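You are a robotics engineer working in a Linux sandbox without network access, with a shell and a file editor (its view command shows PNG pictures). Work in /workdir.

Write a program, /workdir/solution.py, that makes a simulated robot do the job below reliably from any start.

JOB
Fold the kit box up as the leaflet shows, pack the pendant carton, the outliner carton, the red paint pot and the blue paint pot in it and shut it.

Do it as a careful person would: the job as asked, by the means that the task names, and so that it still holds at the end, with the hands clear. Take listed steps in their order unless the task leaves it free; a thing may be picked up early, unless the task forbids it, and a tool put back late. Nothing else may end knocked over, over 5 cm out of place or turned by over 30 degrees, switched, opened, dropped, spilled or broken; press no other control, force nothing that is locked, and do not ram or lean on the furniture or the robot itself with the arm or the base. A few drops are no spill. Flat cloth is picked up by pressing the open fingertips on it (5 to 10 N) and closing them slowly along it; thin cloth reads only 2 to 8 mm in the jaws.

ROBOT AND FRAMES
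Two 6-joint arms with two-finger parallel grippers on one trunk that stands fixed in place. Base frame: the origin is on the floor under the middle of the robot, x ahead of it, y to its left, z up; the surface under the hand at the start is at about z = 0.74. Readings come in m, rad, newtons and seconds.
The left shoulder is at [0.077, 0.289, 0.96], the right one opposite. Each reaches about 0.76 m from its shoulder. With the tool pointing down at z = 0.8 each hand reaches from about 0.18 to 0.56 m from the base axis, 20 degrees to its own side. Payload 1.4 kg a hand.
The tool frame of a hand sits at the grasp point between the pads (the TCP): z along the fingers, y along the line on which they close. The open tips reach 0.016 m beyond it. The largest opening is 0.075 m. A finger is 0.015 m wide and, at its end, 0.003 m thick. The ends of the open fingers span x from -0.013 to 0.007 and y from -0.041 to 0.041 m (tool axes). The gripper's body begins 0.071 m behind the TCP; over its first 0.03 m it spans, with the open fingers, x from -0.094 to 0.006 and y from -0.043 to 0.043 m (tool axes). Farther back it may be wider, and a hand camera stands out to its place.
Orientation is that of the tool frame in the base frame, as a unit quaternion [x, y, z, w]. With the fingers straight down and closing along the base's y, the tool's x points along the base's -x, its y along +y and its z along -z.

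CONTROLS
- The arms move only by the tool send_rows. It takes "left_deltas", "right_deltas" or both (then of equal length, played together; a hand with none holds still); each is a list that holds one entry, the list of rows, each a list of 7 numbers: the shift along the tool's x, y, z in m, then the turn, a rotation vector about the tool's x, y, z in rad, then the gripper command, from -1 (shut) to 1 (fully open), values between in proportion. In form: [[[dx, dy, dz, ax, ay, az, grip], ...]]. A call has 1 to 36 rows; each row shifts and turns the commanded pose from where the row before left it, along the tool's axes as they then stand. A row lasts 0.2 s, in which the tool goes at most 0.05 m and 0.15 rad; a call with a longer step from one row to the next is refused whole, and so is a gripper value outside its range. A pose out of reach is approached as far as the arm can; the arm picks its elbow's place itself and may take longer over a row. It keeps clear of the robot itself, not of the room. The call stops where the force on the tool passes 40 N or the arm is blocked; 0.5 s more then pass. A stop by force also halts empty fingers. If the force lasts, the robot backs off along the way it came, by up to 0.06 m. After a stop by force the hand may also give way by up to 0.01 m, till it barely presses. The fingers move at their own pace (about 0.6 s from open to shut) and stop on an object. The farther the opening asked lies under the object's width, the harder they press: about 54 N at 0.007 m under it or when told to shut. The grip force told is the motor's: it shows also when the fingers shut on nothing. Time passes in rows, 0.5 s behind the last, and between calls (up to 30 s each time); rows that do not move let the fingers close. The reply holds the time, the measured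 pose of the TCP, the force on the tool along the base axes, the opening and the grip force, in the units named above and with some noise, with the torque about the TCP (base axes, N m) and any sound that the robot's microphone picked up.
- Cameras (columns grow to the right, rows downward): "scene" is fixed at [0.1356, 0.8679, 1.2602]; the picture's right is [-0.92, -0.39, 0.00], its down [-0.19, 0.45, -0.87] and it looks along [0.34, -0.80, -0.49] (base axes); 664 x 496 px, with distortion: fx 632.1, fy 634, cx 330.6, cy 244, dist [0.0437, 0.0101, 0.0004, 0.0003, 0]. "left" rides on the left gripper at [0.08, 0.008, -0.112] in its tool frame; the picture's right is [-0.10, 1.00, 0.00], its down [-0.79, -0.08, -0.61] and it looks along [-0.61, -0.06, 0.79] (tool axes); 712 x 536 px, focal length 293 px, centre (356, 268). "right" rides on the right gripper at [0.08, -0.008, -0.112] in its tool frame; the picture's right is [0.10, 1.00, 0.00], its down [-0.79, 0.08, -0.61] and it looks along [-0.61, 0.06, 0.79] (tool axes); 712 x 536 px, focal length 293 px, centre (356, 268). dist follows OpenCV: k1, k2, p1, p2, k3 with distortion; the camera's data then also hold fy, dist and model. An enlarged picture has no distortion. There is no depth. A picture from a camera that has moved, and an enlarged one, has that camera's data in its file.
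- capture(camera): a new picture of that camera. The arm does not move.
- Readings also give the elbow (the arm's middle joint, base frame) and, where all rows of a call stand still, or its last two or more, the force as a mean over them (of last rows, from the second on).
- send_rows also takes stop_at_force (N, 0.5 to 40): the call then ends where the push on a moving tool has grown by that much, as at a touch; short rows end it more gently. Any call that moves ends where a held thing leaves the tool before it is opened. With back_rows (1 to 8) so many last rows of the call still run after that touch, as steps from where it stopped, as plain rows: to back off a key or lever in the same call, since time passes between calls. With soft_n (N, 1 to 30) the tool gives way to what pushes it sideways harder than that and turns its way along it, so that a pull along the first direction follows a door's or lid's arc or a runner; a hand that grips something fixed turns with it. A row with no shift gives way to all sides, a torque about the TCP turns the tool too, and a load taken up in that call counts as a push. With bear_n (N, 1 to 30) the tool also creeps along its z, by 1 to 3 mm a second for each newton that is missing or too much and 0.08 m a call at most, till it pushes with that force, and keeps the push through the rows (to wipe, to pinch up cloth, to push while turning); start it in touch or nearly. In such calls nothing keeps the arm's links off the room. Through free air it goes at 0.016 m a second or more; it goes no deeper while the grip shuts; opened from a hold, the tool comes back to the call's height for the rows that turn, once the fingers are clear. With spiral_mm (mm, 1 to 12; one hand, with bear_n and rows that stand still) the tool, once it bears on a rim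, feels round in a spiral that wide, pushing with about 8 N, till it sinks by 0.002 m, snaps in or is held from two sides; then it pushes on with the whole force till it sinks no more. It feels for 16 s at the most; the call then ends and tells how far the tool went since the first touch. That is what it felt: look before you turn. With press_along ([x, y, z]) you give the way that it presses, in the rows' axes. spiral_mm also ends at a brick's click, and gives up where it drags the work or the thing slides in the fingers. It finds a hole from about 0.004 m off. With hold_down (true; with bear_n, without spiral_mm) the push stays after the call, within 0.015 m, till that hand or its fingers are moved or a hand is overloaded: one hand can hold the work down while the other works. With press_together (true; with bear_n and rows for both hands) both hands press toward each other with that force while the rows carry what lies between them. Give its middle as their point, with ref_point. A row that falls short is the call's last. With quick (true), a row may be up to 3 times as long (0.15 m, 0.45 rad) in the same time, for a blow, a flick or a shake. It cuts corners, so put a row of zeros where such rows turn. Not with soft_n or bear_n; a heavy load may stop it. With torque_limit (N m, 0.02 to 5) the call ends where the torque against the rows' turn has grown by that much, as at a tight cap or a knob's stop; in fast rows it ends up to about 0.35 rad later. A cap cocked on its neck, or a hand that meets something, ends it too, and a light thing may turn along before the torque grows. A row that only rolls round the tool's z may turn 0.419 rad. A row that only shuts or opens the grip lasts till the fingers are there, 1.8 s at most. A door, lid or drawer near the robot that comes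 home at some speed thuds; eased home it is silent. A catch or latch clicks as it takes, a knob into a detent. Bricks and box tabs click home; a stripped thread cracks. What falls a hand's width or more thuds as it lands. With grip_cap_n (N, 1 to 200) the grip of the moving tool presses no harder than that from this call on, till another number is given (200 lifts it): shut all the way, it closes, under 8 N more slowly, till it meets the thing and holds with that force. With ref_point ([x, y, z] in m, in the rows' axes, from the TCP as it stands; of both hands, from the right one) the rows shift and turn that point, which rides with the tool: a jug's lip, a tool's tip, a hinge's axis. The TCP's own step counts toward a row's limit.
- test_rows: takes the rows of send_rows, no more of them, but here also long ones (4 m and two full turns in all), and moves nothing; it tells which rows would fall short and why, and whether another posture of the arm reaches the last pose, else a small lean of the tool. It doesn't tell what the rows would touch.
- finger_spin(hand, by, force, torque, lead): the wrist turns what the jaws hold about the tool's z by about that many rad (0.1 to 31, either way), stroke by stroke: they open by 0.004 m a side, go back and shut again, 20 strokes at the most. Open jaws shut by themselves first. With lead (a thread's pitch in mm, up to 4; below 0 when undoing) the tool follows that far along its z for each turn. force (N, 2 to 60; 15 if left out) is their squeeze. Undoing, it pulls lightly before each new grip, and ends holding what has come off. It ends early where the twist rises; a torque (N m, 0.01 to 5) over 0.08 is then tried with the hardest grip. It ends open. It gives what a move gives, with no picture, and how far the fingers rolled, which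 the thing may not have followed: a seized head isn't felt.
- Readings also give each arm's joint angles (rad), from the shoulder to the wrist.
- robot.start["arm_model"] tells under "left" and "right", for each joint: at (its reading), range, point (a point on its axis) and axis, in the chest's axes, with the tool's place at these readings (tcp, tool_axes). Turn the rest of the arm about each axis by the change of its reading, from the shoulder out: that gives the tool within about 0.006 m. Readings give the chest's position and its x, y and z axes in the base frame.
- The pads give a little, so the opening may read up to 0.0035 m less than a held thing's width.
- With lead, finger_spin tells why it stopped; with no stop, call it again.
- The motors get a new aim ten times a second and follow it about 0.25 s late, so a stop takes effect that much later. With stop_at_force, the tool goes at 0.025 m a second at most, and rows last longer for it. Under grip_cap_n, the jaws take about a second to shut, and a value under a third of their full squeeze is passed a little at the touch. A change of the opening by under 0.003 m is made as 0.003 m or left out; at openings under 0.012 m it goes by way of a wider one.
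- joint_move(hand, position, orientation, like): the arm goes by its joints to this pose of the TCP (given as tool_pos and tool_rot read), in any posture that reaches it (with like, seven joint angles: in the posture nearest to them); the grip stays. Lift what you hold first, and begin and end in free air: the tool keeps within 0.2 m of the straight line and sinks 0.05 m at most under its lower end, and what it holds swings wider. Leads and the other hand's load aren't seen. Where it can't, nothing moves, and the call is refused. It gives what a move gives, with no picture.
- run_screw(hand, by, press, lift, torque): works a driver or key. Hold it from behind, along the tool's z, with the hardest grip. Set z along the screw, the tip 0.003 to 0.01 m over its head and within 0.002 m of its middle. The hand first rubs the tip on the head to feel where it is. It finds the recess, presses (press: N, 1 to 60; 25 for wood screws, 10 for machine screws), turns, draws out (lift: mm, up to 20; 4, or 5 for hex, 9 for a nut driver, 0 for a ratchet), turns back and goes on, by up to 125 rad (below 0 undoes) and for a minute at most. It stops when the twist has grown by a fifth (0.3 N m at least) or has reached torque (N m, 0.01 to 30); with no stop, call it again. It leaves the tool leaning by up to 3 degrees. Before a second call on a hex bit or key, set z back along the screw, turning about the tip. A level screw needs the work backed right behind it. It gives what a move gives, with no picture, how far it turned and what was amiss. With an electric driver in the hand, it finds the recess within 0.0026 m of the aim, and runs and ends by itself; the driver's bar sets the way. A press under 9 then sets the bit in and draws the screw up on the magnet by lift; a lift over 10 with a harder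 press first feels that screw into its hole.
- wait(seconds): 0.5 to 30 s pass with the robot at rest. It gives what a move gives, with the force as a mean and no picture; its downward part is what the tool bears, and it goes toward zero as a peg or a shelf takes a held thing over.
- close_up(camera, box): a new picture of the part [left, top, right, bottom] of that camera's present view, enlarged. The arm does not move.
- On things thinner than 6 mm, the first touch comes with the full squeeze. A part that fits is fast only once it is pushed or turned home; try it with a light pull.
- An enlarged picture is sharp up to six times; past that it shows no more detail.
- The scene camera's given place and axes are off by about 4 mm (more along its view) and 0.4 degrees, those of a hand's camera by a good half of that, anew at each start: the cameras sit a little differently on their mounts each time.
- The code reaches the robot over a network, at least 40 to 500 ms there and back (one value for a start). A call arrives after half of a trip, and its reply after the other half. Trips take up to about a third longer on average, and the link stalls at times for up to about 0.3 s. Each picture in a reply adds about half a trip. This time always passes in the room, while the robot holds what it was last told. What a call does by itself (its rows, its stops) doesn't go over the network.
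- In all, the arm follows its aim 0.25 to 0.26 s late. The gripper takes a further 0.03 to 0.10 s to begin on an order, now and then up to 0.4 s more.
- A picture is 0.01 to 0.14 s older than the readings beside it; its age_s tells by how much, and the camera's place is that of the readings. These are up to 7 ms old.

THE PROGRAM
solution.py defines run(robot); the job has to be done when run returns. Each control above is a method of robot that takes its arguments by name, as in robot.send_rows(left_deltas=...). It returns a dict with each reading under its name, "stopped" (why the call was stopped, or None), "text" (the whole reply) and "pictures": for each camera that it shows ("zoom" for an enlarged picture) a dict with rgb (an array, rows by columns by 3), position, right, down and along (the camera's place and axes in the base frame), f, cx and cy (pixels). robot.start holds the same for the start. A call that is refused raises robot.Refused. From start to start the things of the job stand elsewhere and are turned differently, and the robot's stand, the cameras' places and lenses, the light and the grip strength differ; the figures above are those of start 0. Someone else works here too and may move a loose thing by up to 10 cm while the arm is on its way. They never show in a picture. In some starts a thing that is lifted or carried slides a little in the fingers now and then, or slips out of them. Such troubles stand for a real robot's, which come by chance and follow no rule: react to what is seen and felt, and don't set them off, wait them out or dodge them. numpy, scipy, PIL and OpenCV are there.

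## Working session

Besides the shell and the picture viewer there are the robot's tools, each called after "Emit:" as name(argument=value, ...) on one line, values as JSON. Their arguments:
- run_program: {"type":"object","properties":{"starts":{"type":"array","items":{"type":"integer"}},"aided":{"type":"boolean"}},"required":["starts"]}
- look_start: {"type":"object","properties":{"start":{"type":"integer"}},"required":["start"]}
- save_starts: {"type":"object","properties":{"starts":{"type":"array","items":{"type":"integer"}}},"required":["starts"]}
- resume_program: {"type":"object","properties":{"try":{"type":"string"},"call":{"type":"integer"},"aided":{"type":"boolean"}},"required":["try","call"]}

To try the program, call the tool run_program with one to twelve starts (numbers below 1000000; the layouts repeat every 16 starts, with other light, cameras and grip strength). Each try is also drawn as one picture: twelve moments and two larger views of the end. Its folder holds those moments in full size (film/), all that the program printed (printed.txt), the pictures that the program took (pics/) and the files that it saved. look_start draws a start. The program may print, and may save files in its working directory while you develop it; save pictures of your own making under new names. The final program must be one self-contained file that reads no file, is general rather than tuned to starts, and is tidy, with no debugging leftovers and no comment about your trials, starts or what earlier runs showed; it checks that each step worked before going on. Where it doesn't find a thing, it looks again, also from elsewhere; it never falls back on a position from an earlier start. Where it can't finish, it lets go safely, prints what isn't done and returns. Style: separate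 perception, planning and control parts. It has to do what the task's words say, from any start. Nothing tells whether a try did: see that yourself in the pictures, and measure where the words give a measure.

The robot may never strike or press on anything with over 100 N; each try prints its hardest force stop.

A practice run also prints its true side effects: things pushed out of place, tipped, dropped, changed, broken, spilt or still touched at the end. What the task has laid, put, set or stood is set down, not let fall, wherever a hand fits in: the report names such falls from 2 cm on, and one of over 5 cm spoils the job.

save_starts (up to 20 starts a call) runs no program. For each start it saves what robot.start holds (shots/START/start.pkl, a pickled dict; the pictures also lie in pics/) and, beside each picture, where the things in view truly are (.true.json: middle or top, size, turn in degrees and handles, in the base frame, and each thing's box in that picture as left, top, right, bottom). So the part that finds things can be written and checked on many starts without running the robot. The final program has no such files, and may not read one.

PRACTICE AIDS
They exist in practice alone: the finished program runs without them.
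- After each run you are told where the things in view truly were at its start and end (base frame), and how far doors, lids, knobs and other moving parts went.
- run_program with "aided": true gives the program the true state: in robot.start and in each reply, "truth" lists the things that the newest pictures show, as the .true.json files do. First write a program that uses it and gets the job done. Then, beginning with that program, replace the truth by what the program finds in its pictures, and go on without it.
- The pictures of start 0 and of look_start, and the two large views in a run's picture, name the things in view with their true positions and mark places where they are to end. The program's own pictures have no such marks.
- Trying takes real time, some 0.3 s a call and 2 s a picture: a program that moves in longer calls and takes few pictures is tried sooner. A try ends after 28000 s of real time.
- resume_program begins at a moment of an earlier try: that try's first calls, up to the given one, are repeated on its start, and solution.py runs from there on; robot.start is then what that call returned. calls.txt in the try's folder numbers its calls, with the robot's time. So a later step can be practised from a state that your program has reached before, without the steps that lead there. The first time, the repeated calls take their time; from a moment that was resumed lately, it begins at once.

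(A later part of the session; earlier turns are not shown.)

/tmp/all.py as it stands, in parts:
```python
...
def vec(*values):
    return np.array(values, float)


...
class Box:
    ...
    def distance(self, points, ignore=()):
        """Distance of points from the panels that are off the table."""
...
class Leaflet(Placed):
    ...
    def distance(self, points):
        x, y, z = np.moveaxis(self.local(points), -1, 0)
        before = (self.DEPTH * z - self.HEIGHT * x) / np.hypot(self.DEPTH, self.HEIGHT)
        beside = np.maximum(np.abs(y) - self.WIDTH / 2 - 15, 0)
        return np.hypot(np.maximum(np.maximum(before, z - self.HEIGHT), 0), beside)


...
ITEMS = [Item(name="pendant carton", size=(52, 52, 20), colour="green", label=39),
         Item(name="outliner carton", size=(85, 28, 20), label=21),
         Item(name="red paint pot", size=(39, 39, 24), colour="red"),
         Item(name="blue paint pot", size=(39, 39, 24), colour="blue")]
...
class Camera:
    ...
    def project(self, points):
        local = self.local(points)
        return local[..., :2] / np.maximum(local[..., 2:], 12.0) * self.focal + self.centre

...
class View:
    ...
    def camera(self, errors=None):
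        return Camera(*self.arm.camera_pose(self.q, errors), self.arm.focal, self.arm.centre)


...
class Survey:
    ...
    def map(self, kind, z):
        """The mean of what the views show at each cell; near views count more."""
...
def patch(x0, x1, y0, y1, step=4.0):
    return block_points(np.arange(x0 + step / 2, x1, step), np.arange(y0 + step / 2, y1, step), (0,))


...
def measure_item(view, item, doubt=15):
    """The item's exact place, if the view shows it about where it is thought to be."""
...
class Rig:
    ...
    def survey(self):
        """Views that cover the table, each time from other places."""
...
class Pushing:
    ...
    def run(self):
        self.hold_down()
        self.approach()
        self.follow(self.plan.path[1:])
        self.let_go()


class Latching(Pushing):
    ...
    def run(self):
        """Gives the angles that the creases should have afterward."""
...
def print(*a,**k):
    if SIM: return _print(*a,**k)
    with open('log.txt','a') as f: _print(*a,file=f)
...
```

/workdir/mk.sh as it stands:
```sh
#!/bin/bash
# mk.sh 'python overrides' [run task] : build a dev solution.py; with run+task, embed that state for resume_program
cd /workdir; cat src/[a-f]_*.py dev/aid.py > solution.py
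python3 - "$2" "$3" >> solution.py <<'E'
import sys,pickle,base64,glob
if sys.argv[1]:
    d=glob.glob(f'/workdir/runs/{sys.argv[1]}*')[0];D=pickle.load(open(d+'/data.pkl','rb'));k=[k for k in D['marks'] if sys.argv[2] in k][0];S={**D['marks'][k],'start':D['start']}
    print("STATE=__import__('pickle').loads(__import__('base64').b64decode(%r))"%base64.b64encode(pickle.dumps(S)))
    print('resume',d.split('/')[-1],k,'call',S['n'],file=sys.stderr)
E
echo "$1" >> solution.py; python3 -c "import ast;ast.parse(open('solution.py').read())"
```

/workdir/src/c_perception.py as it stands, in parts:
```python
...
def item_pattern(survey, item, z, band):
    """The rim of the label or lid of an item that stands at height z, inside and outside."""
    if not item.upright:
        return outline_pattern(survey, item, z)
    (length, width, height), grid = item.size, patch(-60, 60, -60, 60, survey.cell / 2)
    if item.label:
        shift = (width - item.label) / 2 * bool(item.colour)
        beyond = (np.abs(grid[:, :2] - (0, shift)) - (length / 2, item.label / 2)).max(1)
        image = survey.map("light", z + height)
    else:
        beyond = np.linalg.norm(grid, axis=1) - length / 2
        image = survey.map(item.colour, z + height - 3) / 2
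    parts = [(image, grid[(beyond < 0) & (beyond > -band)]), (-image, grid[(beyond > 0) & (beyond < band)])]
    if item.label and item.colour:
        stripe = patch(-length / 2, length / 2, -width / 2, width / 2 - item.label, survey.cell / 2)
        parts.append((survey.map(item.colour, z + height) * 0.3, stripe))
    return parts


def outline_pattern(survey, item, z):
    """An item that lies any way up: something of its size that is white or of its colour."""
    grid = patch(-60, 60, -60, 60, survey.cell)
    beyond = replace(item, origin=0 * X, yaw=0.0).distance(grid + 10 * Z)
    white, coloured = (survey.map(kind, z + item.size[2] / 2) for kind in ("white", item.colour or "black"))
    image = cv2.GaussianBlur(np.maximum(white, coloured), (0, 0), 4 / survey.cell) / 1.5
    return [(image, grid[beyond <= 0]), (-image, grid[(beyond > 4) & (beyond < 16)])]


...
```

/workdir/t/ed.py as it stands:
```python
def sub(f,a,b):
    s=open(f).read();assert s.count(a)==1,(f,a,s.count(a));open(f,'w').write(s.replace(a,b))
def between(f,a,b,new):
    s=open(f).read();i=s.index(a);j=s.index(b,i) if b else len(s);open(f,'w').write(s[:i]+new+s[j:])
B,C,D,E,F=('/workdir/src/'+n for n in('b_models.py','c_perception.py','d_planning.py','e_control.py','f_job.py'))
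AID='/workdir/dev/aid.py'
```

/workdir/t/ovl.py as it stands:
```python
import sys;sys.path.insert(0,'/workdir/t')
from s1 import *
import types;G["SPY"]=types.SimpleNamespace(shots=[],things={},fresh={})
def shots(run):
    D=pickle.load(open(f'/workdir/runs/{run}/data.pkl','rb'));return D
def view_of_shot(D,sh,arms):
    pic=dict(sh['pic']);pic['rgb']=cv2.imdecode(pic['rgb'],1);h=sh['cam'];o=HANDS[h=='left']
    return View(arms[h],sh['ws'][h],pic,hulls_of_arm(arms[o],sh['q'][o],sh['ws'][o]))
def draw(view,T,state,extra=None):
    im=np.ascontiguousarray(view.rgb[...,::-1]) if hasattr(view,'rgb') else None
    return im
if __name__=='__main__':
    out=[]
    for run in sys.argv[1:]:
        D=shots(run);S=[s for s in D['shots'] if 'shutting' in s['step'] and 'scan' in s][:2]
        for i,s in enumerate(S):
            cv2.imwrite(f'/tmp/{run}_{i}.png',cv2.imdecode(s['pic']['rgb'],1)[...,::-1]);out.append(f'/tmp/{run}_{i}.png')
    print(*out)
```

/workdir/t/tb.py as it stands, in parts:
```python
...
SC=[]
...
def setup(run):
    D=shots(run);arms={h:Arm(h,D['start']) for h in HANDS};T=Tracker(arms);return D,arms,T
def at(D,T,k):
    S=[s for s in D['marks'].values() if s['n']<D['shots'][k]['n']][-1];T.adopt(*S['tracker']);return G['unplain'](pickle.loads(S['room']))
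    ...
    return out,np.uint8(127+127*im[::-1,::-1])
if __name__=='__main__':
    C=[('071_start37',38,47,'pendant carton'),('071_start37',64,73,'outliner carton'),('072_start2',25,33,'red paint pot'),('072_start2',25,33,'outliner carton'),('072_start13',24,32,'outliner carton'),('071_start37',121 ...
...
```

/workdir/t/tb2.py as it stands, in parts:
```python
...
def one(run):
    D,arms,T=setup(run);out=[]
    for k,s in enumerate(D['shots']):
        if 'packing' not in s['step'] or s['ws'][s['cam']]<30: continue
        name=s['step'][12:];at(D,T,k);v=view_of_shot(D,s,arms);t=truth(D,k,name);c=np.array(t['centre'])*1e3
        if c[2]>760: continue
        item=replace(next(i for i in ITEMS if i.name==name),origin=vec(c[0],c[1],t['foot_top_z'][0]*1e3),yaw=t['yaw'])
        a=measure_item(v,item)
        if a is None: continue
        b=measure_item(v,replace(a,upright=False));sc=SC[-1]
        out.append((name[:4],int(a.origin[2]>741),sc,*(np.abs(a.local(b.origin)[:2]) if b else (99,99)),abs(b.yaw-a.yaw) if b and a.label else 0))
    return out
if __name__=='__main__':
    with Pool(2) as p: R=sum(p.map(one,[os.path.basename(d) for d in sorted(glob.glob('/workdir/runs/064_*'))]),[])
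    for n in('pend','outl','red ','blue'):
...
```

```bash
cd /workdir/t && cat > tb3.py <<'E'
from tb import *
import sys,glob,os
def old(survey,item,z): return OLD(survey,item,z)
OLD=G['outline_pattern']
def make(wt,wf,band,blur,fill):
    def f(survey,item,z):
        grid=patch(-60,60,-60,60,survey.cell);beyond=replace(item,origin=0*X,yaw=0.).distance(grid+10*Z);parts=[]
        for level,w in((item.size[2],wt),(0,wf)):
            im=np.maximum(*(survey.map(k,z+level) for k in('white',item.colour or 'black')))*w
            if blur: im=cv2.GaussianBlur(im,(0,0),blur/survey.cell)
            parts+=[(im,grid[(beyond<=0)&(beyond>-fill)]),(-im,grid[(beyond>0)&(beyond<band)])]
        return parts
    return f
VAR={'old':OLD,'a':make(.5,.25,8,0,99),'b':make(.5,.25,8,0,8),'c':make(.5,.35,12,2,99),'d':make(.5,.35,6,0,6)}
def cases(run):
    D,arms,T=setup(run);out=[]
    for k,s in enumerate(D['shots']):
        if not s.get('truth') or s['cam']=='scene': continue
        if not('packing' in s['step'] or 'looking' in s['step']): continue
        v=None
        for t in s['truth']:
            it=[i for i in ITEMS if i.name==t['name']]
            if not it: continue
            c=np.array(t['centre'])*1e3
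            if c[2]>765: continue
            if run[:3]=='064':
                if t['name']!=s['step'][12:] or s['ws'][s['cam']]<30: continue
            elif t['tilt']<45: continue
            if v is None: at(D,T,k);v=view_of_shot(D,s,arms)
            cam=v.camera();px=cam.project(c[None])[0];d=np.linalg.norm(cam.eye-c)
            if d>330 or abs(px[0]-356)>120 or not 60<px[1]<260: continue
            item=replace(it[0],origin=vec(c[0],c[1],t['foot_top_z'][0]*1e3),yaw=t['yaw'],upright=False);ref=item
            if run[:3]=='064':
                ref=measure_item(v,replace(item,upright=True))
                if ref is None: continue
                item=replace(ref,upright=False)
            row=[]
            for n,f in VAR.items():
                G['outline_pattern']=f;b=measure_item(v,item,25);row.append((SC[-1],np.linalg.norm(b.origin[:2]-ref.origin[:2]) if b else 99))
            out.append((run,k,t['name'][:4],t['tilt'],int(np.degrees(np.arccos((cam.eye[2]-c[2])/d))),row))
    return out
if __name__=='__main__':
    runs=[os.path.basename(d) for p in('071','072','073') for d in sorted(glob.glob(f'/workdir/runs/{p}_*'))]+[os.path.basename(d) for d in sorted(glob.glob('/workdir/runs/064_*'))][:6]
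    with Pool(2) as p: R=sum(p.map(cases,runs),[])
    print(list(VAR))
    for r in R:
        if r[0][:3]!='064' and not(r[0][:3]=='073' and r[1]>160): print(r[0][:3],*r[1:5],'|',*['%.2f/%.0f'%x for x in r[5]])
    for n in('pend','outl','red ','blue'):
        A=np.array([r[5] for r in R if r[0][:3]=='064' and r[2]==n]);print(n,len(A),*['%.2f/%.0f/%.0f'%(A[:,i,0].min(),np.median(A[:,i,1]),A[:,i,1].max()) for i in range(len(VAR))])
E
time python3 tb3.py
```

```text
    seen (array([ 1, -1]), np.int64(54)) w0.0
    seen (array([1, 0]), np.int64(54)) w0.0
    seen (array([1, 0]), np.int64(54)) w0.0
    seen (array([ 1, -1]), np.int64(54)) w0.0
    seen (array([ 1, -1]), np.int64(54)) w0.0
    seen None w0.0
    seen None w0.0
    seen None w0.0
    seen None w0.0
    seen None w0.0
    seen (array([4, 0]), np.int64(-88)) w0.0
    seen (array([ 4, -1]), np.int64(-88)) w0.0
    seen (array([ 7, -1]), np.int64(-88)) w0.0
    seen (array([ 4, -1]), np.int64(-88)) w0.0
    seen (array([7, 0]), np.int64(-88)) w0.0
    seen (array([ 10, -13]), np.int64(-88)) w54.6
    seen (array([ 11, -14]), np.int64(-88)) w54.6
    seen (array([ 11, -14]), np.int64(-88)) w54.6
    seen (array([ 11, -14]), np.int64(-88)) w54.6
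    seen (array([ 11, -14]), np.int64(-88)) w54.6
    seen (array([4, 0]), np.int64(-44)) w0.0
    seen (array([ 4, -1]), np.int64(-44)) w0.0
    seen (array([ 4, -1]), np.int64(-44)) w0.0
    seen (array([4, 0]), np.int64(-44)) w0.0
    seen (array([4, 0]), np.int64(-44)) w0.0
    seen (array([5, 9]), np.int64(-44)) w55.0
    seen (array([3, 3]), np.int64(-44)) w55.0
    seen (array([2, 3]), np.int64(-44)) w55.0
    seen (array([3, 3]), np.int64(-44)) w55.0
    seen (array([3, 2]), np.int64(-44)) w55.0
    seen (array([ 1, 11]), np.int64(-77)) w46.8
    seen (array([1, 5]), np.int64(-77)) w46.8
    seen (array([1, 4]), np.int64(-77)) w46.8
    seen (array([1, 6]), np.int64(-77)) w46.8
    seen (array([1, 4]), np.int64(-77)) w46.8
    seen (array([-3,  9]), np.int64(-77)) w20.7
    seen (array([1, 2]), np.int64(-77)) w20.7
    seen (array([2, 2]), np.int64(-77)) w20.7
    seen (array([1, 3]), np.int64(-77)) w20.7
    seen (array([2, 2]), np.int64(-77)) w20.7
    seen (array([14,  5]), np.int64(-77)) w0.0
    seen (array([4, 1]), np.int64(-77)) w0.0
    seen (array([3, 1]), np.int64(-77)) w0.0
    seen (array([4, 1]), np.int64(-77)) w0.0
    seen (array([3, 1]), np.int64(-77)) w0.0
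    seen (array([ 13, -11]), np.int64(-77)) w0.0
    seen (array([ 2, -1]), np.int64(-77)) w0.0
    seen (array([ 2, -1]), np.int64(-77)) w0.0
    seen (array([ 2, -2]), np.int64(-77)) w0.0
    seen (array([ 2, -1]), np.int64(-77)) w0.0
    seen (array([4, 2]), np.int64(-77)) w0.0
    seen (array([4, 1]), np.int64(-77)) w0.0
    seen (array([4, 1]), np.int64(-77)) w0.0
    seen (array([4, 2]), np.int64(-77)) w0.0
    seen (array([4, 1]), np.int64(-77)) w0.0
    seen (array([ 8, -1]), np.int64(79)) w0.0
    seen (array([ 4, -1]), np.int64(79)) w0.0
    seen (array([ 4, -1]), np.int64(79)) w0.0
    seen (array([5, 0]), np.int64(79)) w0.0
    seen (array([ 4, -1]), np.int64(79)) w0.0
    seen (array([24, -2]), np.int64(79)) w54.6
    seen (array([ 6, -3]), np.int64(79)) w54.6
    seen (array([ 7, -3]), np.int64(79)) w54.6
    seen (array([ 6, -3]), np.int64(79)) w54.6
    seen (array([ 7, -3]), np.int64(79)) w54.6
    seen (array([ 12, -11]), np.int64(-77)) w0.0
    seen (array([ 2, -1]), np.int64(-77)) w0.0
    seen (array([ 2, -1]), np.int64(-77)) w0.0
    seen (array([ 2, -2]), np.int64(-77)) w0.0
    seen (array([ 2, -1]), np.int64(-77)) w0.0
    seen (array([  7, -15]), np.int64(-77)) w0.0
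    seen (array([ 2, -1]), np.int64(-77)) w0.0
    seen (array([ 2, -1]), np.int64(-77)) w0.0
    seen (array([ 2, -1]), np.int64(-77)) w0.0
    seen (array([ 2, -1]), np.int64(-77)) w0.0
    seen (array([4, 1]), np.int64(-77)) w0.0
    seen (array([4, 1]), np.int64(-77)) w0.0
    seen (array([4, 1]), np.int64(-77)) w0.0
    seen (array([4, 1]), np.int64(-77)) w0.0
    seen (array([4, 1]), np.int64(-77)) w0.0
    seen (array([ 7, -1]), np.int64(79)) w0.0
    seen (array([4, 0]), np.int64(79)) w0.0
    seen (array([4, 0]), np.int64(79)) w0.0
    seen (array([5, 0]), np.int64(79)) w0.0
    seen (array([4, 0]), np.int64(79)) w0.0
    seen (array([24, -3]), np.int64(79)) w55.4
    seen (array([ 6, -3]), np.int64(79)) w55.4
    seen (array([ 6, -3]), np.int64(79)) w55.4
    seen (array([ 5, -3]), np.int64(79)) w55.4
    seen (array([ 6, -3]), np.int64(79)) w55.4
    seen (array([ 13, -11]), np.int64(-77)) w0.0
    seen (array([ 2, -1]), np.int64(-77)) w0.0
    seen (array([ 2, -1]), np.int64(-77)) w0.0
    seen (array([ 2, -2]), np.int64(-77)) w0.0
    seen (array([ 2, -1]), np.int64(-77)) w0.0
    seen (array([  7, -15]), np.int64(-77)) w0.0
    seen (array([ 2, -1]), np.int64(-77)) w0.0
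    seen (array([ 2, -1]), np.int64(-77)) w0.0
    seen (array([ 2, -1]), np.int64(-77)) w0.0
    seen (array([ 2, -1]), np.int64(-77)) w0.0
    seen (array([4, 2]), np.int64(-77)) w0.0
    seen (array([4, 1]), np.int64(-77)) w0.0
    seen (array([4, 1]), np.int64(-77)) w0.0
    seen (array([4, 2]), np.int64(-77)) w0.0
    seen (array([4, 1]), np.int64(-77)) w0.0
    seen (array([ 7, -1]), np.int64(79)) w0.0
    seen (array([4, 0]), np.int64(79)) w0.0
    seen (array([4, 0]), np.int64(79)) w0.0
    seen (array([5, 0]), np.int64(79)) w0.0
    seen (array([4, 0]), np.int64(79)) w0.0
    seen (array([24, -2]), np.int64(79)) w54.6
    seen (array([ 7, -3]), np.int64(79)) w54.6
    seen (array([ 7, -3]), np.int64(79)) w54.6
    seen (array([ 6, -3]), np.int64(79)) w54.6
    seen (array([ 7, -3]), np.int64(79)) w54.6
    seen (array([ 13, -12]), np.int64(-77)) w0.0
    seen (array([ 2, -1]), np.int64(-77)) w0.0
    seen (array([ 2, -1]), np.int64(-77)) w0.0
    seen (array([ 2, -2]), np.int64(-77)) w0.0
    seen (array([ 2, -1]), np.int64(-77)) w0.0
    seen (array([  7, -15]), np.int64(-77)) w0.0
    seen (array([ 2, -1]), np.int64(-77)) w0.0
    seen (array([2, 0]), np.int64(-77)) w0.0
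    seen (array([ 2, -1]), np.int64(-77)) w0.0
    seen (array([ 2, -1]), np.int64(-77)) w0.0
    seen (array([4, 2]), np.int64(-77)) w0.0
    seen (array([4, 2]), np.int64(-77)) w0.0
    seen (array([4, 1]), np.int64(-77)) w0.0
    seen (array([4, 2]), np.int64(-77)) w0.0
    seen (array([4, 1]), np.int64(-77)) w0.0
    seen (array([ 7, -1]), np.int64(79)) w0.0
    seen (array([4, 0]), np.int64(79)) w0.0
    seen (array([4, 0]), np.int64(79)) w0.0
    seen (array([5, 0]), np.int64(79)) w0.0
    seen (array([4, 0]), np.int64(79)) w0.0
    seen (array([24, -2]), np.int64(79)) w55.4
    seen (array([ 6, -3]), np.int64(79)) w55.4
    seen (array([ 6, -3]), np.int64(79)) w55.4
    seen (array([ 6, -3]), np.int64(79)) w55.4
    seen (array([ 6, -3]), np.int64(79)) w55.4
    seen (array([ 12, -11]), np.int64(-77)) w0.0
    seen (array([ 1, -1]), np.int64(-77)) w0.0
    seen (array([ 1, -1]), np.int64(-77)) w0.0
    seen (array([ 2, -1]), np.int64(-77)) w0.0
    seen (array([ 1, -1]), np.int64(-77)) w0.0
    seen (array([  7, -15]), np.int64(-77)) w0.0
    seen (array([ 2, -1]), np.int64(-77)) w0.0
    seen (array([ 2, -1]), np.int64(-77)) w0.0
    seen (array([ 2, -1]), np.int64(-77)) w0.0
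    seen (array([ 2, -1]), np.int64(-77)) w0.0
    seen (array([4, 1]), np.int64(-77)) w0.0
    seen (array([4, 1]), np.int64(-77)) w0.0
    seen (array([4, 1]), np.int64(-77)) w0.0
    seen (array([4, 1]), np.int64(-77)) w0.0
    seen (array([4, 1]), np.int64(-77)) w0.0
    seen (array([ 7, -1]), np.int64(79)) w0.0
    seen (array([4, 0]), np.int64(79)) w0.0
    seen (array([4, 0]), np.int64(79)) w0.0
    seen (array([5, 0]), np.int64(79)) w0.0
    seen (array([4, 0]), np.int64(79)) w0.0
    seen (array([ 21, -13]), np.int64(79)) w55.4
    seen (array([ 7, -6]), np.int64(79)) w55.4
    seen (array([ 7, -6]), np.int64(79)) w55.4
    seen (array([ 7, -5]), np.int64(79)) w55.4
    seen (array([ 7, -6]), np.int64(79)) w55.4
    seen (array([ 12, -11]), np.int64(-77)) w0.0
    seen (array([ 1, -1]), np.int64(-77)) w0.0
    seen (array([ 1, -1]), np.int64(-77)) w0.0
    seen (array([ 2, -2]), np.int64(-77)) w0.0
    seen (array([ 1, -1]), np.int64(-77)) w0.0
    seen (array([  7, -14]), np.int64(-77)) w0.0
    seen (array([2, 0]), np.int64(-77)) w0.0
    seen (array([2, 0]), np.int64(-77)) w0.0
    seen (array([ 2, -1]), np.int64(-77)) w0.0
    seen (array([ 2, -1]), np.int64(-77)) w0.0
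    seen (array([4, 2]), np.int64(-77)) w0.0
    seen (array([4, 1]), np.int64(-77)) w0.0
    seen (array([4, 1]), np.int64(-77)) w0.0
    seen (array([4, 2]), np.int64(-77)) w0.0
    seen (array([4, 1]), np.int64(-77)) w0.0
    seen (array([ 7, -1]), np.int64(79)) w0.0
    seen (array([4, 0]), np.int64(79)) w0.0
    seen (array([4, 0]), np.int64(79)) w0.0
    seen (array([5, 0]), np.int64(79)) w0.0
    seen (array([4, 0]), np.int64(79)) w0.0
    seen (array([24, -1]), np.int64(79)) w55.0
    seen (array([ 7, -3]), np.int64(79)) w55.0
    seen (array([ 7, -3]), np.int64(79)) w55.0
    seen (array([ 7, -3]), np.int64(79)) w55.0
    seen (array([ 7, -3]), np.int64(79)) w55.0
    seen (array([ 13, -12]), np.int64(-77)) w0.0
    seen (array([ 2, -2]), np.int64(-77)) w0.0
    seen (array([ 2, -2]), np.int64(-77)) w0.0
    seen (array([ 3, -2]), np.int64(-77)) w0.0
    seen (array([ 2, -2]), np.int64(-77)) w0.0
    seen (array([  7, -14]), np.int64(-77)) w0.0
    seen (array([2, 0]), np.int64(-77)) w0.0
    seen (array([2, 0]), np.int64(-77)) w0.0
    seen (array([2, 0]), np.int64(-77)) w0.0
    seen (array([2, 0]), np.int64(-77)) w0.0
    seen (array([4, 1]), np.int64(-77)) w0.0
    seen (array([4, 1]), np.int64(-77)) w0.0
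    seen (array([4, 1]), np.int64(-77)) w0.0
    seen (array([4, 1]), np.int64(-77)) w0.0
    seen (array([4, 1]), np.int64(-77)) w0.0
    seen (array([7, 0]), np.int64(79)) w0.0
    seen (array([4, 0]), np.int64(79)) w0.0
    seen (array([4, 0]), np.int64(79)) w0.0
    seen (array([5, 0]), np.int64(79)) w0.0
    seen (array([4, 0]), np.int64(79)) w0.0
    seen (array([24, -2]), np.int64(79)) w55.4
    seen (array([ 6, -3]), np.int64(79)) w55.4
    seen (array([ 6, -3]), np.int64(79)) w55.4
    seen (array([ 6, -3]), np.int64(79)) w55.4
    seen (array([ 7, -3]), np.int64(79)) w55.4
    seen (array([ 12, -11]), np.int64(-77)) w0.0
    seen (array([ 1, -1]), np.int64(-77)) w0.0
    seen (array([ 1, -1]), np.int64(-77)) w0.0
    seen (array([ 1, -1]), np.int64(-77)) w0.0
    seen (array([ 1, -1]), np.int64(-77)) w0.0
    seen (array([  7, -15]), np.int64(-77)) w0.0
    seen (array([ 2, -1]), np.int64(-77)) w0.0
    seen (array([ 2, -1]), np.int64(-77)) w0.0
    seen (array([ 2, -1]), np.int64(-77)) w0.0
    seen (array([ 2, -1]), np.int64(-77)) w0.0
    seen (array([ 6, -4]), np.int64(0)) w68.0
    seen (array([6, 0]), np.int64(2)) w68.0
    seen (array([0, 0]), np.int64(0)) w68.0
    seen (array([0, 1]), np.int64(0)) w68.0
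    seen (array([0, 0]), np.int64(0)) w68.0
    seen (array([0, 1]), np.int64(0)) w68.0
    seen (array([ 6, -2]), np.int64(-2)) w59.7
    seen (array([-1,  6]), np.int64(4)) w59.7
    seen (array([-1,  0]), np.int64(0)) w59.7
    seen (array([-1,  0]), np.int64(0)) w59.7
    seen (array([-1,  0]), np.int64(0)) w59.7
    seen (array([-1,  0]), np.int64(0)) w59.7
    seen (array([ 3, -7]), np.int64(0)) w44.7
    seen (array([1, 3]), np.int64(-2)) w44.7
    seen (array([0, 4]), np.int64(0)) w44.7
    seen (array([0, 4]), np.int64(0)) w44.7
    seen (array([-2,  5]), np.int64(0)) w44.7
    seen (array([1, 4]), np.int64(0)) w44.7
    seen (array([ 5, -2]), np.int64(0)) w36.2
    seen (array([-4,  4]), np.int64(0)) w36.2
    seen (array([-4, -2]), np.int64(0)) w36.2
    seen (array([-4, -1]), np.int64(0)) w36.2
    seen (array([-4, -2]), np.int64(0)) w36.2
    seen (array([-4,  2]), np.int64(0)) w36.2
    seen (array([6, 0]), np.int64(123)) w55.3
    seen (array([3, 6]), np.int64(0)) w55.3
    seen (array([-1, -2]), np.int64(0)) w55.3
    seen (array([-1, -2]), np.int64(0)) w55.3
    seen (array([-1, -1]), np.int64(0)) w55.3
    seen (array([-1, -2]), np.int64(0)) w55.3
    seen (array([3, 4]), np.int64(93)) w46.7
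    seen (array([0, 3]), np.int64(0)) w46.7
    seen (array([ 0, -3]), np.int64(0)) w46.7
    seen (array([ 0, -3]), np.int64(0)) w46.7
    seen (array([ 0, -4]), np.int64(0)) w46.7
    seen (array([ 0, -3]), np.int64(0)) w46.7
    seen (array([3, 4]), np.int64(93)) w54.5
    seen (array([-1,  3]), np.int64(0)) w54.5
    seen (array([ 0, -3]), np.int64(0)) w54.5
    seen (array([ 0, -3]), np.int64(0)) w54.5
    seen (array([ 0, -2]), np.int64(0)) w54.5
    seen (array([ 0, -3]), np.int64(0)) w54.5
    seen (array([4, 1]), np.int64(93)) w46.7
    seen (array([0, 3]), np.int64(0)) w46.7
    seen (array([ 1, -2]), np.int64(0)) w46.7
    seen (array([ 1, -2]), np.int64(0)) w46.7
    seen (array([ 1, -2]), np.int64(0)) w46.7
    seen (array([ 1, -2]), np.int64(0)) w46.7
    seen (array([ 5, -3]), np.int64(105)) w54.8
    seen (array([-1,  5]), np.int64(0)) w54.8
    seen (array([ 0, -2]), np.int64(0)) w54.8
    seen (array([ 0, -2]), np.int64(0)) w54.8
    seen (array([ 0, -1]), np.int64(0)) w54.8
    seen (array([ 0, -2]), np.int64(0)) w54.8
    seen (array([ 3, -1]), np.int64(106)) w47.0
    seen (array([-1,  5]), np.int64(0)) w47.0
    seen (array([ 0, -1]), np.int64(0)) w47.0
    seen (array([ 0, -2]), np.int64(0)) w47.0
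    seen (array([ 0, -1]), np.int64(0)) w47.0
    seen (array([ 0, -2]), np.int64(0)) w47.0
    seen (array([1, 2]), np.int64(0)) w67.9
    seen (array([ 1, -4]), np.int64(0)) w67.9
    seen (array([ 0, -1]), np.int64(0)) w67.9
    seen (array([ 0, -1]), np.int64(0)) w67.9
    seen (array([ 0, -1]), np.int64(0)) w67.9
    seen (array([ 0, -1]), np.int64(0)) w67.9
    seen (array([4, 0]), np.int64(0)) w59.8
    seen (array([-1,  7]), np.int64(-2)) w59.8
    seen (array([0, 2]), np.int64(-2)) w59.8
    seen (array([0, 2]), np.int64(-2)) w59.8
    seen (array([0, 1]), np.int64(-2)) w59.8
    seen (array([0, 2]), np.int64(-2)) w59.8
    seen (array([1, 1]), np.int64(0)) w44.6
    seen (array([ 4, -4]), np.int64(2)) w44.6
    seen (array([ 2, -3]), np.int64(0)) w44.6
    seen (array([ 2, -3]), np.int64(0)) w44.6
    seen (array([ 1, -5]), np.int64(2)) w44.6
    seen (array([ 3, -2]), np.int64(0)) w44.6
    seen (array([0, 1]), np.int64(0)) w36.3
    seen (array([4, 5]), np.int64(0)) w36.3
    seen (array([4, 0]), np.int64(0)) w36.3
    seen (array([4, 0]), np.int64(0)) w36.3
    seen (array([ 4, -1]), np.int64(0)) w36.3
    seen (array([4, 0]), np.int64(0)) w36.3
    seen (array([2, 0]), np.int64(12)) w55.2
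    seen (array([-3, -2]), np.int64(0)) w55.2
    seen (array([3, 1]), np.int64(0)) w55.2
    seen (array([3, 1]), np.int64(0)) w55.2
    seen (array([3, 1]), np.int64(0)) w55.2
    seen (array([3, 1]), np.int64(0)) w55.2
    seen (array([1, 1]), np.int64(12)) w55.0
    seen (array([ 1, -4]), np.int64(0)) w55.0
    seen (array([1, 1]), np.int64(0)) w55.0
    seen (array([1, 1]), np.int64(0)) w55.0
    seen (array([1, 0]), np.int64(0)) w55.0
    seen (array([1, 1]), np.int64(0)) w55.0
    seen (array([2, 3]), np.int64(12)) w55.2
    seen (array([1, 5]), np.int64(0)) w55.2
    seen (array([ 1, -2]), np.int64(0)) w55.2
    seen (array([ 1, -2]), np.int64(0)) w55.2
    seen (array([ 1, -1]), np.int64(0)) w55.2
    seen (array([ 1, -2]), np.int64(0)) w55.2
    seen (array([4, 4]), np.int64(12)) w46.9
    seen (array([-1,  4]), np.int64(0)) w46.9
< truncated lines 330-392 >
...array([0, 1]), np.int64(-2)) w0.0
    seen (array([0, 1]), np.int64(-2)) w0.0
    seen (array([0, 1]), np.int64(-2)) w0.0
    seen (array([0, 1]), np.int64(-2)) w0.0
    seen (array([1, 5]), np.int64(0)) w0.0
    seen (array([0, 2]), np.int64(-2)) w0.0
    seen (array([0, 2]), np.int64(-2)) w0.0
    seen (array([0, 3]), np.int64(-2)) w0.0
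    seen (array([0, 2]), np.int64(-2)) w0.0
    seen (array([1, 5]), np.int64(-2)) w0.0
    seen (array([0, 2]), np.int64(0)) w0.0
    seen (array([0, 2]), np.int64(0)) w0.0
    seen (array([0, 2]), np.int64(-2)) w0.0
    seen (array([0, 2]), np.int64(0)) w0.0
    seen (array([7, 0]), np.int64(-6)) w0.0
    seen (array([1, 3]), np.int64(-2)) w0.0
    seen (array([1, 3]), np.int64(-2)) w0.0
    seen (array([1, 3]), np.int64(-2)) w0.0
    seen (array([1, 3]), np.int64(-2)) w0.0
    seen (array([ 5, -3]), np.int64(-2)) w0.0
    seen (array([1, 2]), np.int64(-2)) w0.0
    seen (array([1, 2]), np.int64(-2)) w0.0
    seen (array([2, 2]), np.int64(-2)) w0.0
    seen (array([2, 1]), np.int64(-2)) w0.0
    seen (array([1, 5]), np.int64(0)) w0.0
    seen (array([0, 2]), np.int64(0)) w0.0
    seen (array([0, 2]), np.int64(0)) w0.0
    seen (array([0, 3]), np.int64(-2)) w0.0
    seen (array([0, 2]), np.int64(0)) w0.0
    seen (array([1, 5]), np.int64(-2)) w0.0
    seen (array([0, 2]), np.int64(0)) w0.0
    seen (array([0, 2]), np.int64(0)) w0.0
    seen (array([0, 2]), np.int64(-2)) w0.0
    seen (array([0, 2]), np.int64(0)) w0.0
    seen (array([7, 0]), np.int64(-6)) w0.0
    seen (array([2, 3]), np.int64(-2)) w0.0
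    seen (array([1, 3]), np.int64(-2)) w0.0
    seen (array([2, 2]), np.int64(-2)) w0.0
    seen (array([2, 3]), np.int64(-2)) w0.0
    seen (array([ 5, -3]), np.int64(-2)) w0.0
    seen (array([2, 1]), np.int64(-2)) w0.0
    seen (array([2, 1]), np.int64(-2)) w0.0
    seen (array([2, 2]), np.int64(-2)) w0.0
    seen (array([2, 1]), np.int64(-2)) w0.0
    seen (array([1, 5]), np.int64(0)) w0.0
    seen (array([0, 2]), np.int64(0)) w0.0
    seen (array([0, 2]), np.int64(0)) w0.0
    seen (array([0, 3]), np.int64(-2)) w0.0
    seen (array([0, 2]), np.int64(0)) w0.0
    seen (array([1, 6]), np.int64(-2)) w0.0
    seen (array([0, 2]), np.int64(-2)) w0.0
    seen (array([0, 2]), np.int64(-2)) w0.0
    seen (array([0, 3]), np.int64(-2)) w0.0
    seen (array([0, 2]), np.int64(-2)) w0.0
    seen (array([4, 6]), np.int64(-6)) w54.6
    seen (array([2, 0]), np.int64(-2)) w54.6
    seen (array([2, 0]), np.int64(-2)) w54.6
    seen (array([ 1, -1]), np.int64(-4)) w54.6
    seen (array([2, 0]), np.int64(-2)) w54.6
    seen None w37.8
    seen None w37.8
    seen None w37.8
    seen None w37.8
    seen None w37.8
    seen (array([5, 5]), np.int64(-6)) w46.8
    seen (array([2, 1]), np.int64(-4)) w46.8
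    seen (array([2, 1]), np.int64(-4)) w46.8
    seen (array([ 2, -1]), np.int64(-6)) w46.8
    seen (array([3, 1]), np.int64(-2)) w46.8
    seen None w37.8
    seen None w37.8
    seen None w37.8
    seen (array([-11, -14]), np.int64(16)) w37.8
    seen None w37.8
    seen (array([6, 3]), np.int64(-6)) w0.0
    seen (array([ 3, -3]), np.int64(-2)) w0.0
    seen (array([ 3, -3]), np.int64(-2)) w0.0
    seen (array([ 3, -3]), np.int64(0)) w0.0
    seen (array([ 3, -3]), np.int64(-2)) w0.0
    seen (array([ 6, -3]), np.int64(-6)) w0.0
    seen (array([0, 1]), np.int64(-2)) w0.0
    seen (array([0, 1]), np.int64(-2)) w0.0
    seen (array([0, 0]), np.int64(-2)) w0.0
    seen (array([0, 1]), np.int64(-2)) w0.0
    seen (array([1, 4]), np.int64(0)) w0.0
    seen (array([0, 1]), np.int64(0)) w0.0
    seen (array([0, 1]), np.int64(0)) w0.0
    seen (array([0, 2]), np.int64(-2)) w0.0
    seen (array([0, 1]), np.int64(0)) w0.0
    seen (array([1, 0]), np.int64(-2)) w54.6
    seen (array([1, 0]), np.int64(0)) w54.6
    seen (array([1, 0]), np.int64(0)) w54.6
    seen (array([ 1, -1]), np.int64(-2)) w54.6
    seen (array([1, 0]), np.int64(0)) w54.6
    seen None w37.8
    seen None w37.8
    seen None w37.8
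    seen None w37.8
    seen None w37.8
    seen (array([ 3, -3]), np.int64(0)) w47.2
    seen (array([3, 0]), np.int64(0)) w47.2
    seen (array([3, 0]), np.int64(0)) w47.2
    seen (array([ 3, -1]), np.int64(0)) w47.2
    seen (array([3, 0]), np.int64(0)) w47.2
    seen (array([ 2, -3]), np.int64(0)) w67.9
    seen (array([3, 2]), np.int64(0)) w67.9
    seen (array([0, 0]), np.int64(0)) w67.9
    seen (array([0, 0]), np.int64(0)) w67.9
    seen (array([0, 0]), np.int64(0)) w67.9
    seen (array([0, 0]), np.int64(0)) w67.9
    seen (array([ 4, -1]), np.int64(2)) w59.8
    seen (array([0, 8]), np.int64(0)) w59.8
    seen (array([1, 2]), np.int64(-4)) w59.8
    seen (array([1, 2]), np.int64(-4)) w59.8
    seen (array([1, 1]), np.int64(0)) w59.8
    seen (array([1, 2]), np.int64(-4)) w59.8
    seen (array([ 2, -5]), np.int64(0)) w44.6
    seen (array([0, 4]), np.int64(0)) w44.6
    seen (array([2, 3]), np.int64(0)) w44.6
    seen (array([1, 2]), np.int64(2)) w44.6
    seen (array([0, 4]), np.int64(0)) w44.6
    seen (array([1, 3]), np.int64(0)) w44.6
    seen (array([8, 0]), np.int64(0)) w36.3
    seen (array([-4,  7]), np.int64(0)) w36.3
    seen (array([-4, -2]), np.int64(0)) w36.3
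    seen (array([-4,  1]), np.int64(0)) w36.3
    seen (array([-4,  0]), np.int64(0)) w36.3
    seen (array([-4,  1]), np.int64(0)) w36.3
    seen (array([ 1, -2]), np.int64(9)) w55.5
    seen (array([0, 4]), np.int64(0)) w55.5
    seen (array([ 1, -1]), np.int64(0)) w55.5
    seen (array([ 1, -1]), np.int64(0)) w55.5
    seen (array([0, 1]), np.int64(0)) w55.5
    seen (array([ 1, -1]), np.int64(0)) w55.5
    seen (array([4, 0]), np.int64(10)) w46.8
    seen (array([-1,  4]), np.int64(0)) w46.8
    seen (array([-1,  0]), np.int64(0)) w46.8
    seen (array([-1,  0]), np.int64(0)) w46.8
    seen (array([-1,  0]), np.int64(0)) w46.8
    seen (array([-1,  0]), np.int64(0)) w46.8
    seen (array([1, 4]), np.int64(165)) w54.9
    seen (array([2, 5]), np.int64(0)) w54.9
    seen (array([-1, -3]), np.int64(0)) w54.9
    seen (array([-2, -4]), np.int64(0)) w54.9
    seen (array([-1, -3]), np.int64(0)) w54.9
    seen (array([-2, -4]), np.int64(0)) w54.9
    seen (array([1, 2]), np.int64(135)) w46.8
    seen (array([ 0, 12]), np.int64(0)) w46.8
    seen (array([ 0, -2]), np.int64(0)) w46.8
    seen (array([ 0, -2]), np.int64(0)) w46.8
    seen (array([ 1, 16]), np.int64(0)) w46.8
    seen (array([ 0, 23]), np.int64(0)) w46.8
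    seen (array([0, 0]), np.int64(0)) w67.6
    seen (array([-1,  0]), np.int64(0)) w67.6
    seen (array([0, 0]), np.int64(0)) w67.6
    seen (array([ 6, -7]), np.int64(0)) w67.6
    seen (array([ 6, -2]), np.int64(0)) w67.6
    seen (array([0, 0]), np.int64(0)) w67.6
    seen (array([0, 0]), np.int64(0)) w67.6
    seen (array([0, 0]), np.int64(0)) w67.6
    seen (array([0, 0]), np.int64(0)) w67.6
    seen (array([ 6, -1]), np.int64(2)) w59.8
    seen (array([0, 6]), np.int64(0)) w59.8
    seen (array([ 0, -1]), np.int64(0)) w59.8
    seen (array([ 0, -1]), np.int64(0)) w59.8
    seen (array([ 0, -2]), np.int64(0)) w59.8
    seen (array([ 0, -1]), np.int64(0)) w59.8
    seen (array([ 6, -9]), np.int64(0)) w44.9
    seen (array([0, 1]), np.int64(0)) w44.9
    seen (array([ 1, -3]), np.int64(8)) w44.9
    seen (array([-1, -1]), np.int64(0)) w44.9
    seen (array([-3,  0]), np.int64(-2)) w44.9
    seen (array([-3,  3]), np.int64(-2)) w44.9
    seen (array([ 9, -3]), np.int64(0)) w36.3
    seen (array([-4,  6]), np.int64(0)) w36.3
    seen (array([-4,  0]), np.int64(0)) w36.3
    seen (array([-4,  0]), np.int64(0)) w36.3
    seen (array([-4,  0]), np.int64(0)) w36.3
    seen (array([-4,  2]), np.int64(0)) w36.3
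    seen (array([6, 2]), np.int64(70)) w55.3
    seen (array([5, 4]), np.int64(0)) w55.3
    seen (array([-3, -3]), np.int64(0)) w55.3
    seen (array([-3, -3]), np.int64(0)) w55.3
    seen (array([-3, -2]), np.int64(0)) w55.3
    seen (array([-3, -3]), np.int64(0)) w55.3
    seen (array([4, 1]), np.int64(9)) w47.5
    seen (array([-1, 10]), np.int64(0)) w47.5
    seen (array([-1, -3]), np.int64(0)) w47.5
    seen (array([-1, -3]), np.int64(0)) w47.5
    seen (array([-1, -2]), np.int64(0)) w47.5
    seen (array([-1, -3]), np.int64(0)) w47.5
    seen (array([2, 1]), np.int64(9)) w55.0
    seen (array([-1,  3]), np.int64(0)) w55.0
    seen (array([ 0, -3]), np.int64(0)) w55.0
    seen (array([ 0, -3]), np.int64(0)) w55.0
    seen (array([ 0, -2]), np.int64(0)) w55.0
    seen (array([ 0, -2]), np.int64(0)) w55.0
    seen (array([4, 1]), np.int64(8)) w46.8
    seen (array([-1,  3]), np.int64(0)) w46.8
    seen (array([ 0, -3]), np.int64(0)) w46.8
    seen (array([ 0, -3]), np.int64(0)) w46.8
    seen (array([ 0, -2]), np.int64(0)) w46.8
    seen (array([ 0, -2]), np.int64(0)) w46.8
    seen (array([ 4, -3]), np.int64(-83)) w54.9
    seen (array([2, 5]), np.int64(0)) w54.9
    seen (array([-2, -3]), np.int64(0)) w54.9
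    seen (array([-2, -4]), np.int64(0)) w54.9
    seen (array([-2, -3]), np.int64(0)) w54.9
    seen (array([-2, -4]), np.int64(0)) w54.9
    seen (array([ 4, -2]), np.int64(-114)) w46.8
    seen (array([ 0, 12]), np.int64(0)) w46.8
    seen (array([ 0, -2]), np.int64(0)) w46.8
    seen (array([ 0, -2]), np.int64(0)) w46.8
    seen (array([1, 7]), np.int64(0)) w46.8
    seen (array([ 0, 22]), np.int64(0)) w46.8
    seen (array([ 0, -3]), np.int64(0)) w68.5
    seen (array([4, 3]), np.int64(0)) w68.5
    seen (array([0, 0]), np.int64(0)) w68.5
    seen (array([0, 0]), np.int64(0)) w68.5
    seen (array([0, 0]), np.int64(0)) w68.5
    seen (array([0, 0]), np.int64(0)) w68.5
    seen (array([2, 0]), np.int64(-2)) w59.5
    seen (array([0, 7]), np.int64(4)) w59.5
    seen (array([0, 1]), np.int64(0)) w59.5
    seen (array([-1,  1]), np.int64(0)) w59.5
    seen (array([0, 0]), np.int64(0)) w59.5
    seen (array([-1,  1]), np.int64(0)) w59.5
    seen (array([ 2, -6]), np.int64(0)) w44.5
    seen (array([-3, -1]), np.int64(-2)) w44.5
    seen (array([-12, -10]), np.int64(-16)) w44.5
    seen (array([ 0, -3]), np.int64(8)) w44.5
    seen (array([-1, -4]), np.int64(8)) w44.5
    seen (array([-2,  4]), np.int64(-2)) w44.5
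    seen (array([4, 3]), np.int64(0)) w36.5
    seen (array([-4,  5]), np.int64(0)) w36.5
    seen (array([-4, -2]), np.int64(0)) w36.5
    seen (array([-4,  1]), np.int64(0)) w36.5
    seen (array([-4, -1]), np.int64(0)) w36.5
    seen (array([-4,  1]), np.int64(0)) w36.5
    seen (array([2, 2]), np.int64(-13)) w55.5
    seen (array([3, 6]), np.int64(0)) w55.5
    seen (array([-2, -4]), np.int64(0)) w55.5
    seen (array([-2, -4]), np.int64(0)) w55.5
    seen (array([-2, -4]), np.int64(0)) w55.5
    seen (array([-2, -4]), np.int64(0)) w55.5
    seen (array([0, 6]), np.int64(-43)) w46.7
    seen (array([0, 9]), np.int64(0)) w46.7
    seen (array([ 0, -3]), np.int64(0)) w46.7
    seen (array([ 0, -3]), np.int64(0)) w46.7
    seen (array([ 0, -2]), np.int64(0)) w46.7
    seen (array([ 0, -3]), np.int64(0)) w46.7
    seen (array([1, 1]), np.int64(-43)) w54.8
    seen (array([2, 3]), np.int64(0)) w54.8
    seen (array([-1,  0]), np.int64(0)) w54.8
    seen (array([-1,  0]), np.int64(0)) w54.8
    seen (array([0, 1]), np.int64(0)) w54.8
    seen (array([-1,  0]), np.int64(0)) w54.8
    seen (array([0, 0]), np.int64(-43)) w47.0
    seen (array([3, 3]), np.int64(0)) w47.0
    seen (array([0, 0]), np.int64(0)) w47.0
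    seen (array([0, 0]), np.int64(0)) w47.0
    seen (array([1, 1]), np.int64(0)) w47.0
    seen (array([0, 0]), np.int64(0)) w47.0
    seen (array([ 1, -1]), np.int64(10)) w54.5
    seen (array([0, 5]), np.int64(0)) w54.5
    seen (array([ 0, -2]), np.int64(0)) w54.5
    seen (array([ 0, -2]), np.int64(0)) w54.5
    seen (array([ 0, -1]), np.int64(0)) w54.5
    seen (array([ 0, -2]), np.int64(0)) w54.5
    seen (array([1, 4]), np.int64(10)) w46.7
    seen (array([-1,  5]), np.int64(0)) w46.7
    seen (array([ 0, -2]), np.int64(0)) w46.7
    seen (array([ 0, -2]), np.int64(0)) w46.7
    seen (array([ 0, -1]), np.int64(0)) w46.7
    seen (array([ 0, -2]), np.int64(0)) w46.7
['old', 'a', 'b', 'c', 'd']
071 48 outl 180 46 | 0.92/4 0.79/2 0.75/2 0.85/1 0.74/2
071 49 outl 180 42 | 1.09/6 0.88/3 0.83/3 1.02/3 0.78/2
071 58 outl 180 18 | 1.15/4 1.11/1 1.10/2 1.29/2 1.08/2
071 69 outl 180 18 | 1.15/6 1.12/3 1.10/3 1.29/4 1.08/3
071 72 outl 180 32 | 1.02/3 0.76/0 0.75/0 0.95/1 0.79/1
071 75 outl 180 51 | 0.91/9 0.77/3 0.73/3 0.87/3 0.71/3
071 76 outl 180 47 | 0.90/5 0.77/1 0.73/1 0.83/1 0.72/1
071 85 outl 180 17 | 1.14/5 1.11/2 1.10/2 1.29/3 1.08/2
071 86 outl 180 24 | 1.13/5 0.97/2 0.96/2 1.18/2 0.93/2
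071 88 outl 180 46 | 0.91/7 0.78/3 0.75/3 0.84/3 0.73/3
071 89 outl 180 42 | 1.08/6 0.87/2 0.83/2 1.02/3 0.79/2
071 98 outl 180 17 | 1.14/5 1.11/2 1.10/2 1.29/3 1.08/2
071 99 outl 180 25 | 1.12/5 0.96/2 0.94/2 1.17/2 0.92/2
071 101 outl 180 46 | 0.91/7 0.79/4 0.75/3 0.85/3 0.75/4
071 102 outl 180 42 | 1.08/6 0.87/2 0.82/2 1.01/3 0.78/2
071 111 outl 180 17 | 1.14/5 1.10/2 1.09/2 1.29/3 1.07/2
071 112 outl 180 25 | 1.12/6 0.96/2 0.95/2 1.17/3 0.92/2
071 113 outl 180 45 | 1.01/7 0.81/2 0.78/2 0.98/1 0.76/2
071 114 outl 180 45 | 0.32/99 0.25/99 0.23/99 0.32/99 0.21/99
071 115 outl 180 44 | 0.93/7 0.76/2 0.72/2 0.92/2 0.72/3
071 117 outl 180 46 | 0.37/99 0.34/99 0.31/99 0.40/18 0.32/99
071 118 outl 180 51 | 0.90/7 0.76/4 0.71/4 0.87/4 0.71/4
071 119 outl 180 47 | 0.90/7 0.78/1 0.75/1 0.84/0 0.74/1
071 128 outl 180 18 | 1.13/4 1.10/1 1.09/1 1.28/2 1.08/1
071 130 outl 180 46 | 0.63/1 0.72/1 0.72/1 0.77/1 0.78/1
071 131 outl 180 45 | 0.33/99 0.32/99 0.28/99 0.37/99 0.29/99
071 132 outl 180 46 | 0.60/4 0.70/3 0.70/3 0.75/3 0.76/3
072 35 red  180 8 | 1.07/1 1.28/1 1.20/1 1.39/1 1.27/1
073 87 red  86 54 | 0.11/99 0.30/99 0.19/99 0.33/99 0.20/99
073 99 red  86 8 | 0.75/4 0.86/4 0.65/7 0.96/4 0.64/7
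073 100 red  86 23 | 0.71/16 0.72/18 0.56/18 0.81/18 0.57/18
073 126 red  180 8 | 1.06/4 1.27/4 1.18/4 1.38/4 1.25/4
073 127 red  180 31 | 1.05/10 1.00/4 0.90/4 1.02/4 0.92/4
073 129 red  180 29 | 1.05/11 0.96/5 0.84/4 1.01/6 0.81/4
073 131 red  180 36 | 1.05/9 0.92/2 0.82/3 0.92/3 0.79/3
073 132 red  180 42 | 1.06/15 0.91/4 0.85/3 0.87/4 0.83/3
073 133 red  180 49 | 1.09/17 0.93/2 0.94/2 0.85/3 0.93/2
073 142 red  180 3 | 0.71/4 0.88/4 0.79/4 0.95/4 0.85/4
073 143 blue 180 20 | 1.08/8 1.10/4 1.01/4 1.21/5 1.01/4
073 144 blue 180 56 | 0.97/24 1.02/7 1.00/8 1.04/7 1.03/8
073 145 red  180 48 | 1.09/16 0.94/2 0.94/2 0.86/3 0.94/2
073 146 red  180 50 | 1.05/17 0.87/2 0.89/2 0.77/2 0.90/2
073 155 red  180 3 | 0.71/4 0.89/4 0.79/4 0.95/4 0.85/4
073 156 blue 180 20 | 1.09/7 1.09/4 1.02/4 1.21/5 1.00/4
073 157 blue 180 54 | 1.01/24 1.02/7 0.99/7 1.04/6 1.03/7
073 158 red  180 48 | 1.09/17 0.95/2 0.95/2 0.86/3 0.94/2
073 159 red  180 49 | 1.06/17 0.89/2 0.91/2 0.79/2 0.92/2
pend 11 0.89/6/8 0.88/1/2 0.88/1/2 0.95/1/2 0.91/1/2
outl 10 0.76/6/8 0.56/4/16 0.57/4/4 0.70/4/5 0.58/4/4
red  18 0.87/4/10 0.82/3/4 0.78/3/4 0.82/2/4 0.76/2/4
blue 12 0.84/5/12 0.60/2/4 0.53/2/4 0.63/1/16 0.52/2/23
real	0m39.386s
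user	1m10.566s
sys	0m1.657s
```

```bash
cd /workdir/t && cat > e75.py <<'E'
from ed import *
sub(C,'''    """An item that lies any way up: something of its size that is white or of its colour."""
    grid = patch(-60, 60, -60, 60, survey.cell)
    beyond = replace(item, origin=0 * X, yaw=0.0).distance(grid + 10 * Z)
    white, coloured = (survey.map(kind, z + item.size[2] / 2) for kind in ("white", item.colour or "black"))
    image = cv2.GaussianBlur(np.maximum(white, coloured), (0, 0), 4 / survey.cell) / 1.5
    return [(image, grid[beyond <= 0]), (-image, grid[(beyond > 4) & (beyond < 16)])]
''','''    """An item that lies any way up: top and foot of something of its size that is white or of its colour."""
    grid, parts = patch(-60, 60, -60, 60, survey.cell), []
    beyond = replace(item, origin=0 * X, yaw=0.0).distance(grid + 10 * Z)
    for level, weight in ((z + item.size[2], 0.5), (z, 0.28)):
        image = weight * np.maximum(survey.map("white", level), survey.map(item.colour or "black", level))
        parts += [(image, grid[(beyond <= 0) & (beyond > -12)]), (-image, grid[(beyond > 0) & (beyond < 10)])]
    return parts
''')
E
python3 e75.py && cd .. && ./mk.sh '' && cd t && sed -i "s/^VAR=.*/VAR={'new':OLD}/" tb3.py && python3 tb3.py | grep -v seen | tail -22; python3 tb.py | grep -v seen
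```

```text
073 99 red  86 8 | 0.90/4
073 100 red  86 23 | 0.78/18
073 126 red  180 8 | 1.33/4
073 127 red  180 31 | 1.02/4
073 129 red  180 29 | 1.00/5
073 131 red  180 36 | 0.94/2
073 132 red  180 42 | 0.92/4
073 133 red  180 49 | 0.93/2
073 142 red  180 3 | 0.93/4
073 143 blue 180 20 | 1.17/4
073 144 blue 180 56 | 1.06/7
073 145 red  180 48 | 0.94/2
073 146 red  180 50 | 0.86/2
073 155 red  180 3 | 0.93/4
073 156 blue 180 20 | 1.17/4
073 157 blue 180 54 | 1.06/7
073 158 red  180 48 | 0.94/2
073 159 red  180 49 | 0.88/2
pend 11 0.93/1/2
outl 10 0.62/4/4
red  18 0.86/2/4
blue 12 0.59/2/7
071 38 pend t180: 0.66 [5 5] y85 0.50 [-280 -394] y105 0.35 [-280  182] y125
071 64 outl t180: 0.97 [0 2] y-2 0.50 [108 -16] y-2 0.43 [-141 -430] y8
072 25 red  t180: 1.23 [1 3] 0.55 [ -86 -234] 0.54 [-83 150]
072 25 outl t0: 0.70 [-244  -77] y22 0.65 [-7  4] y-178 0.53 [-244  571] y22
072 24 outl t0: 0.83 [5 1] y177 0.64 [-160  505] y-63 0.63 [-160  190] y-63
071 121 blue t0: 1.13 [2 2] 0.53 [-163 -307] 0.43 [-163 -220]
```

```bash
cd /workdir && ./mk.sh 'DROPS=3;SEED=7;SPAN=(8,28)' 064_start37 "packing the pendant"
```

```text
resume 064_start37 packing the pendant carton call 872
```

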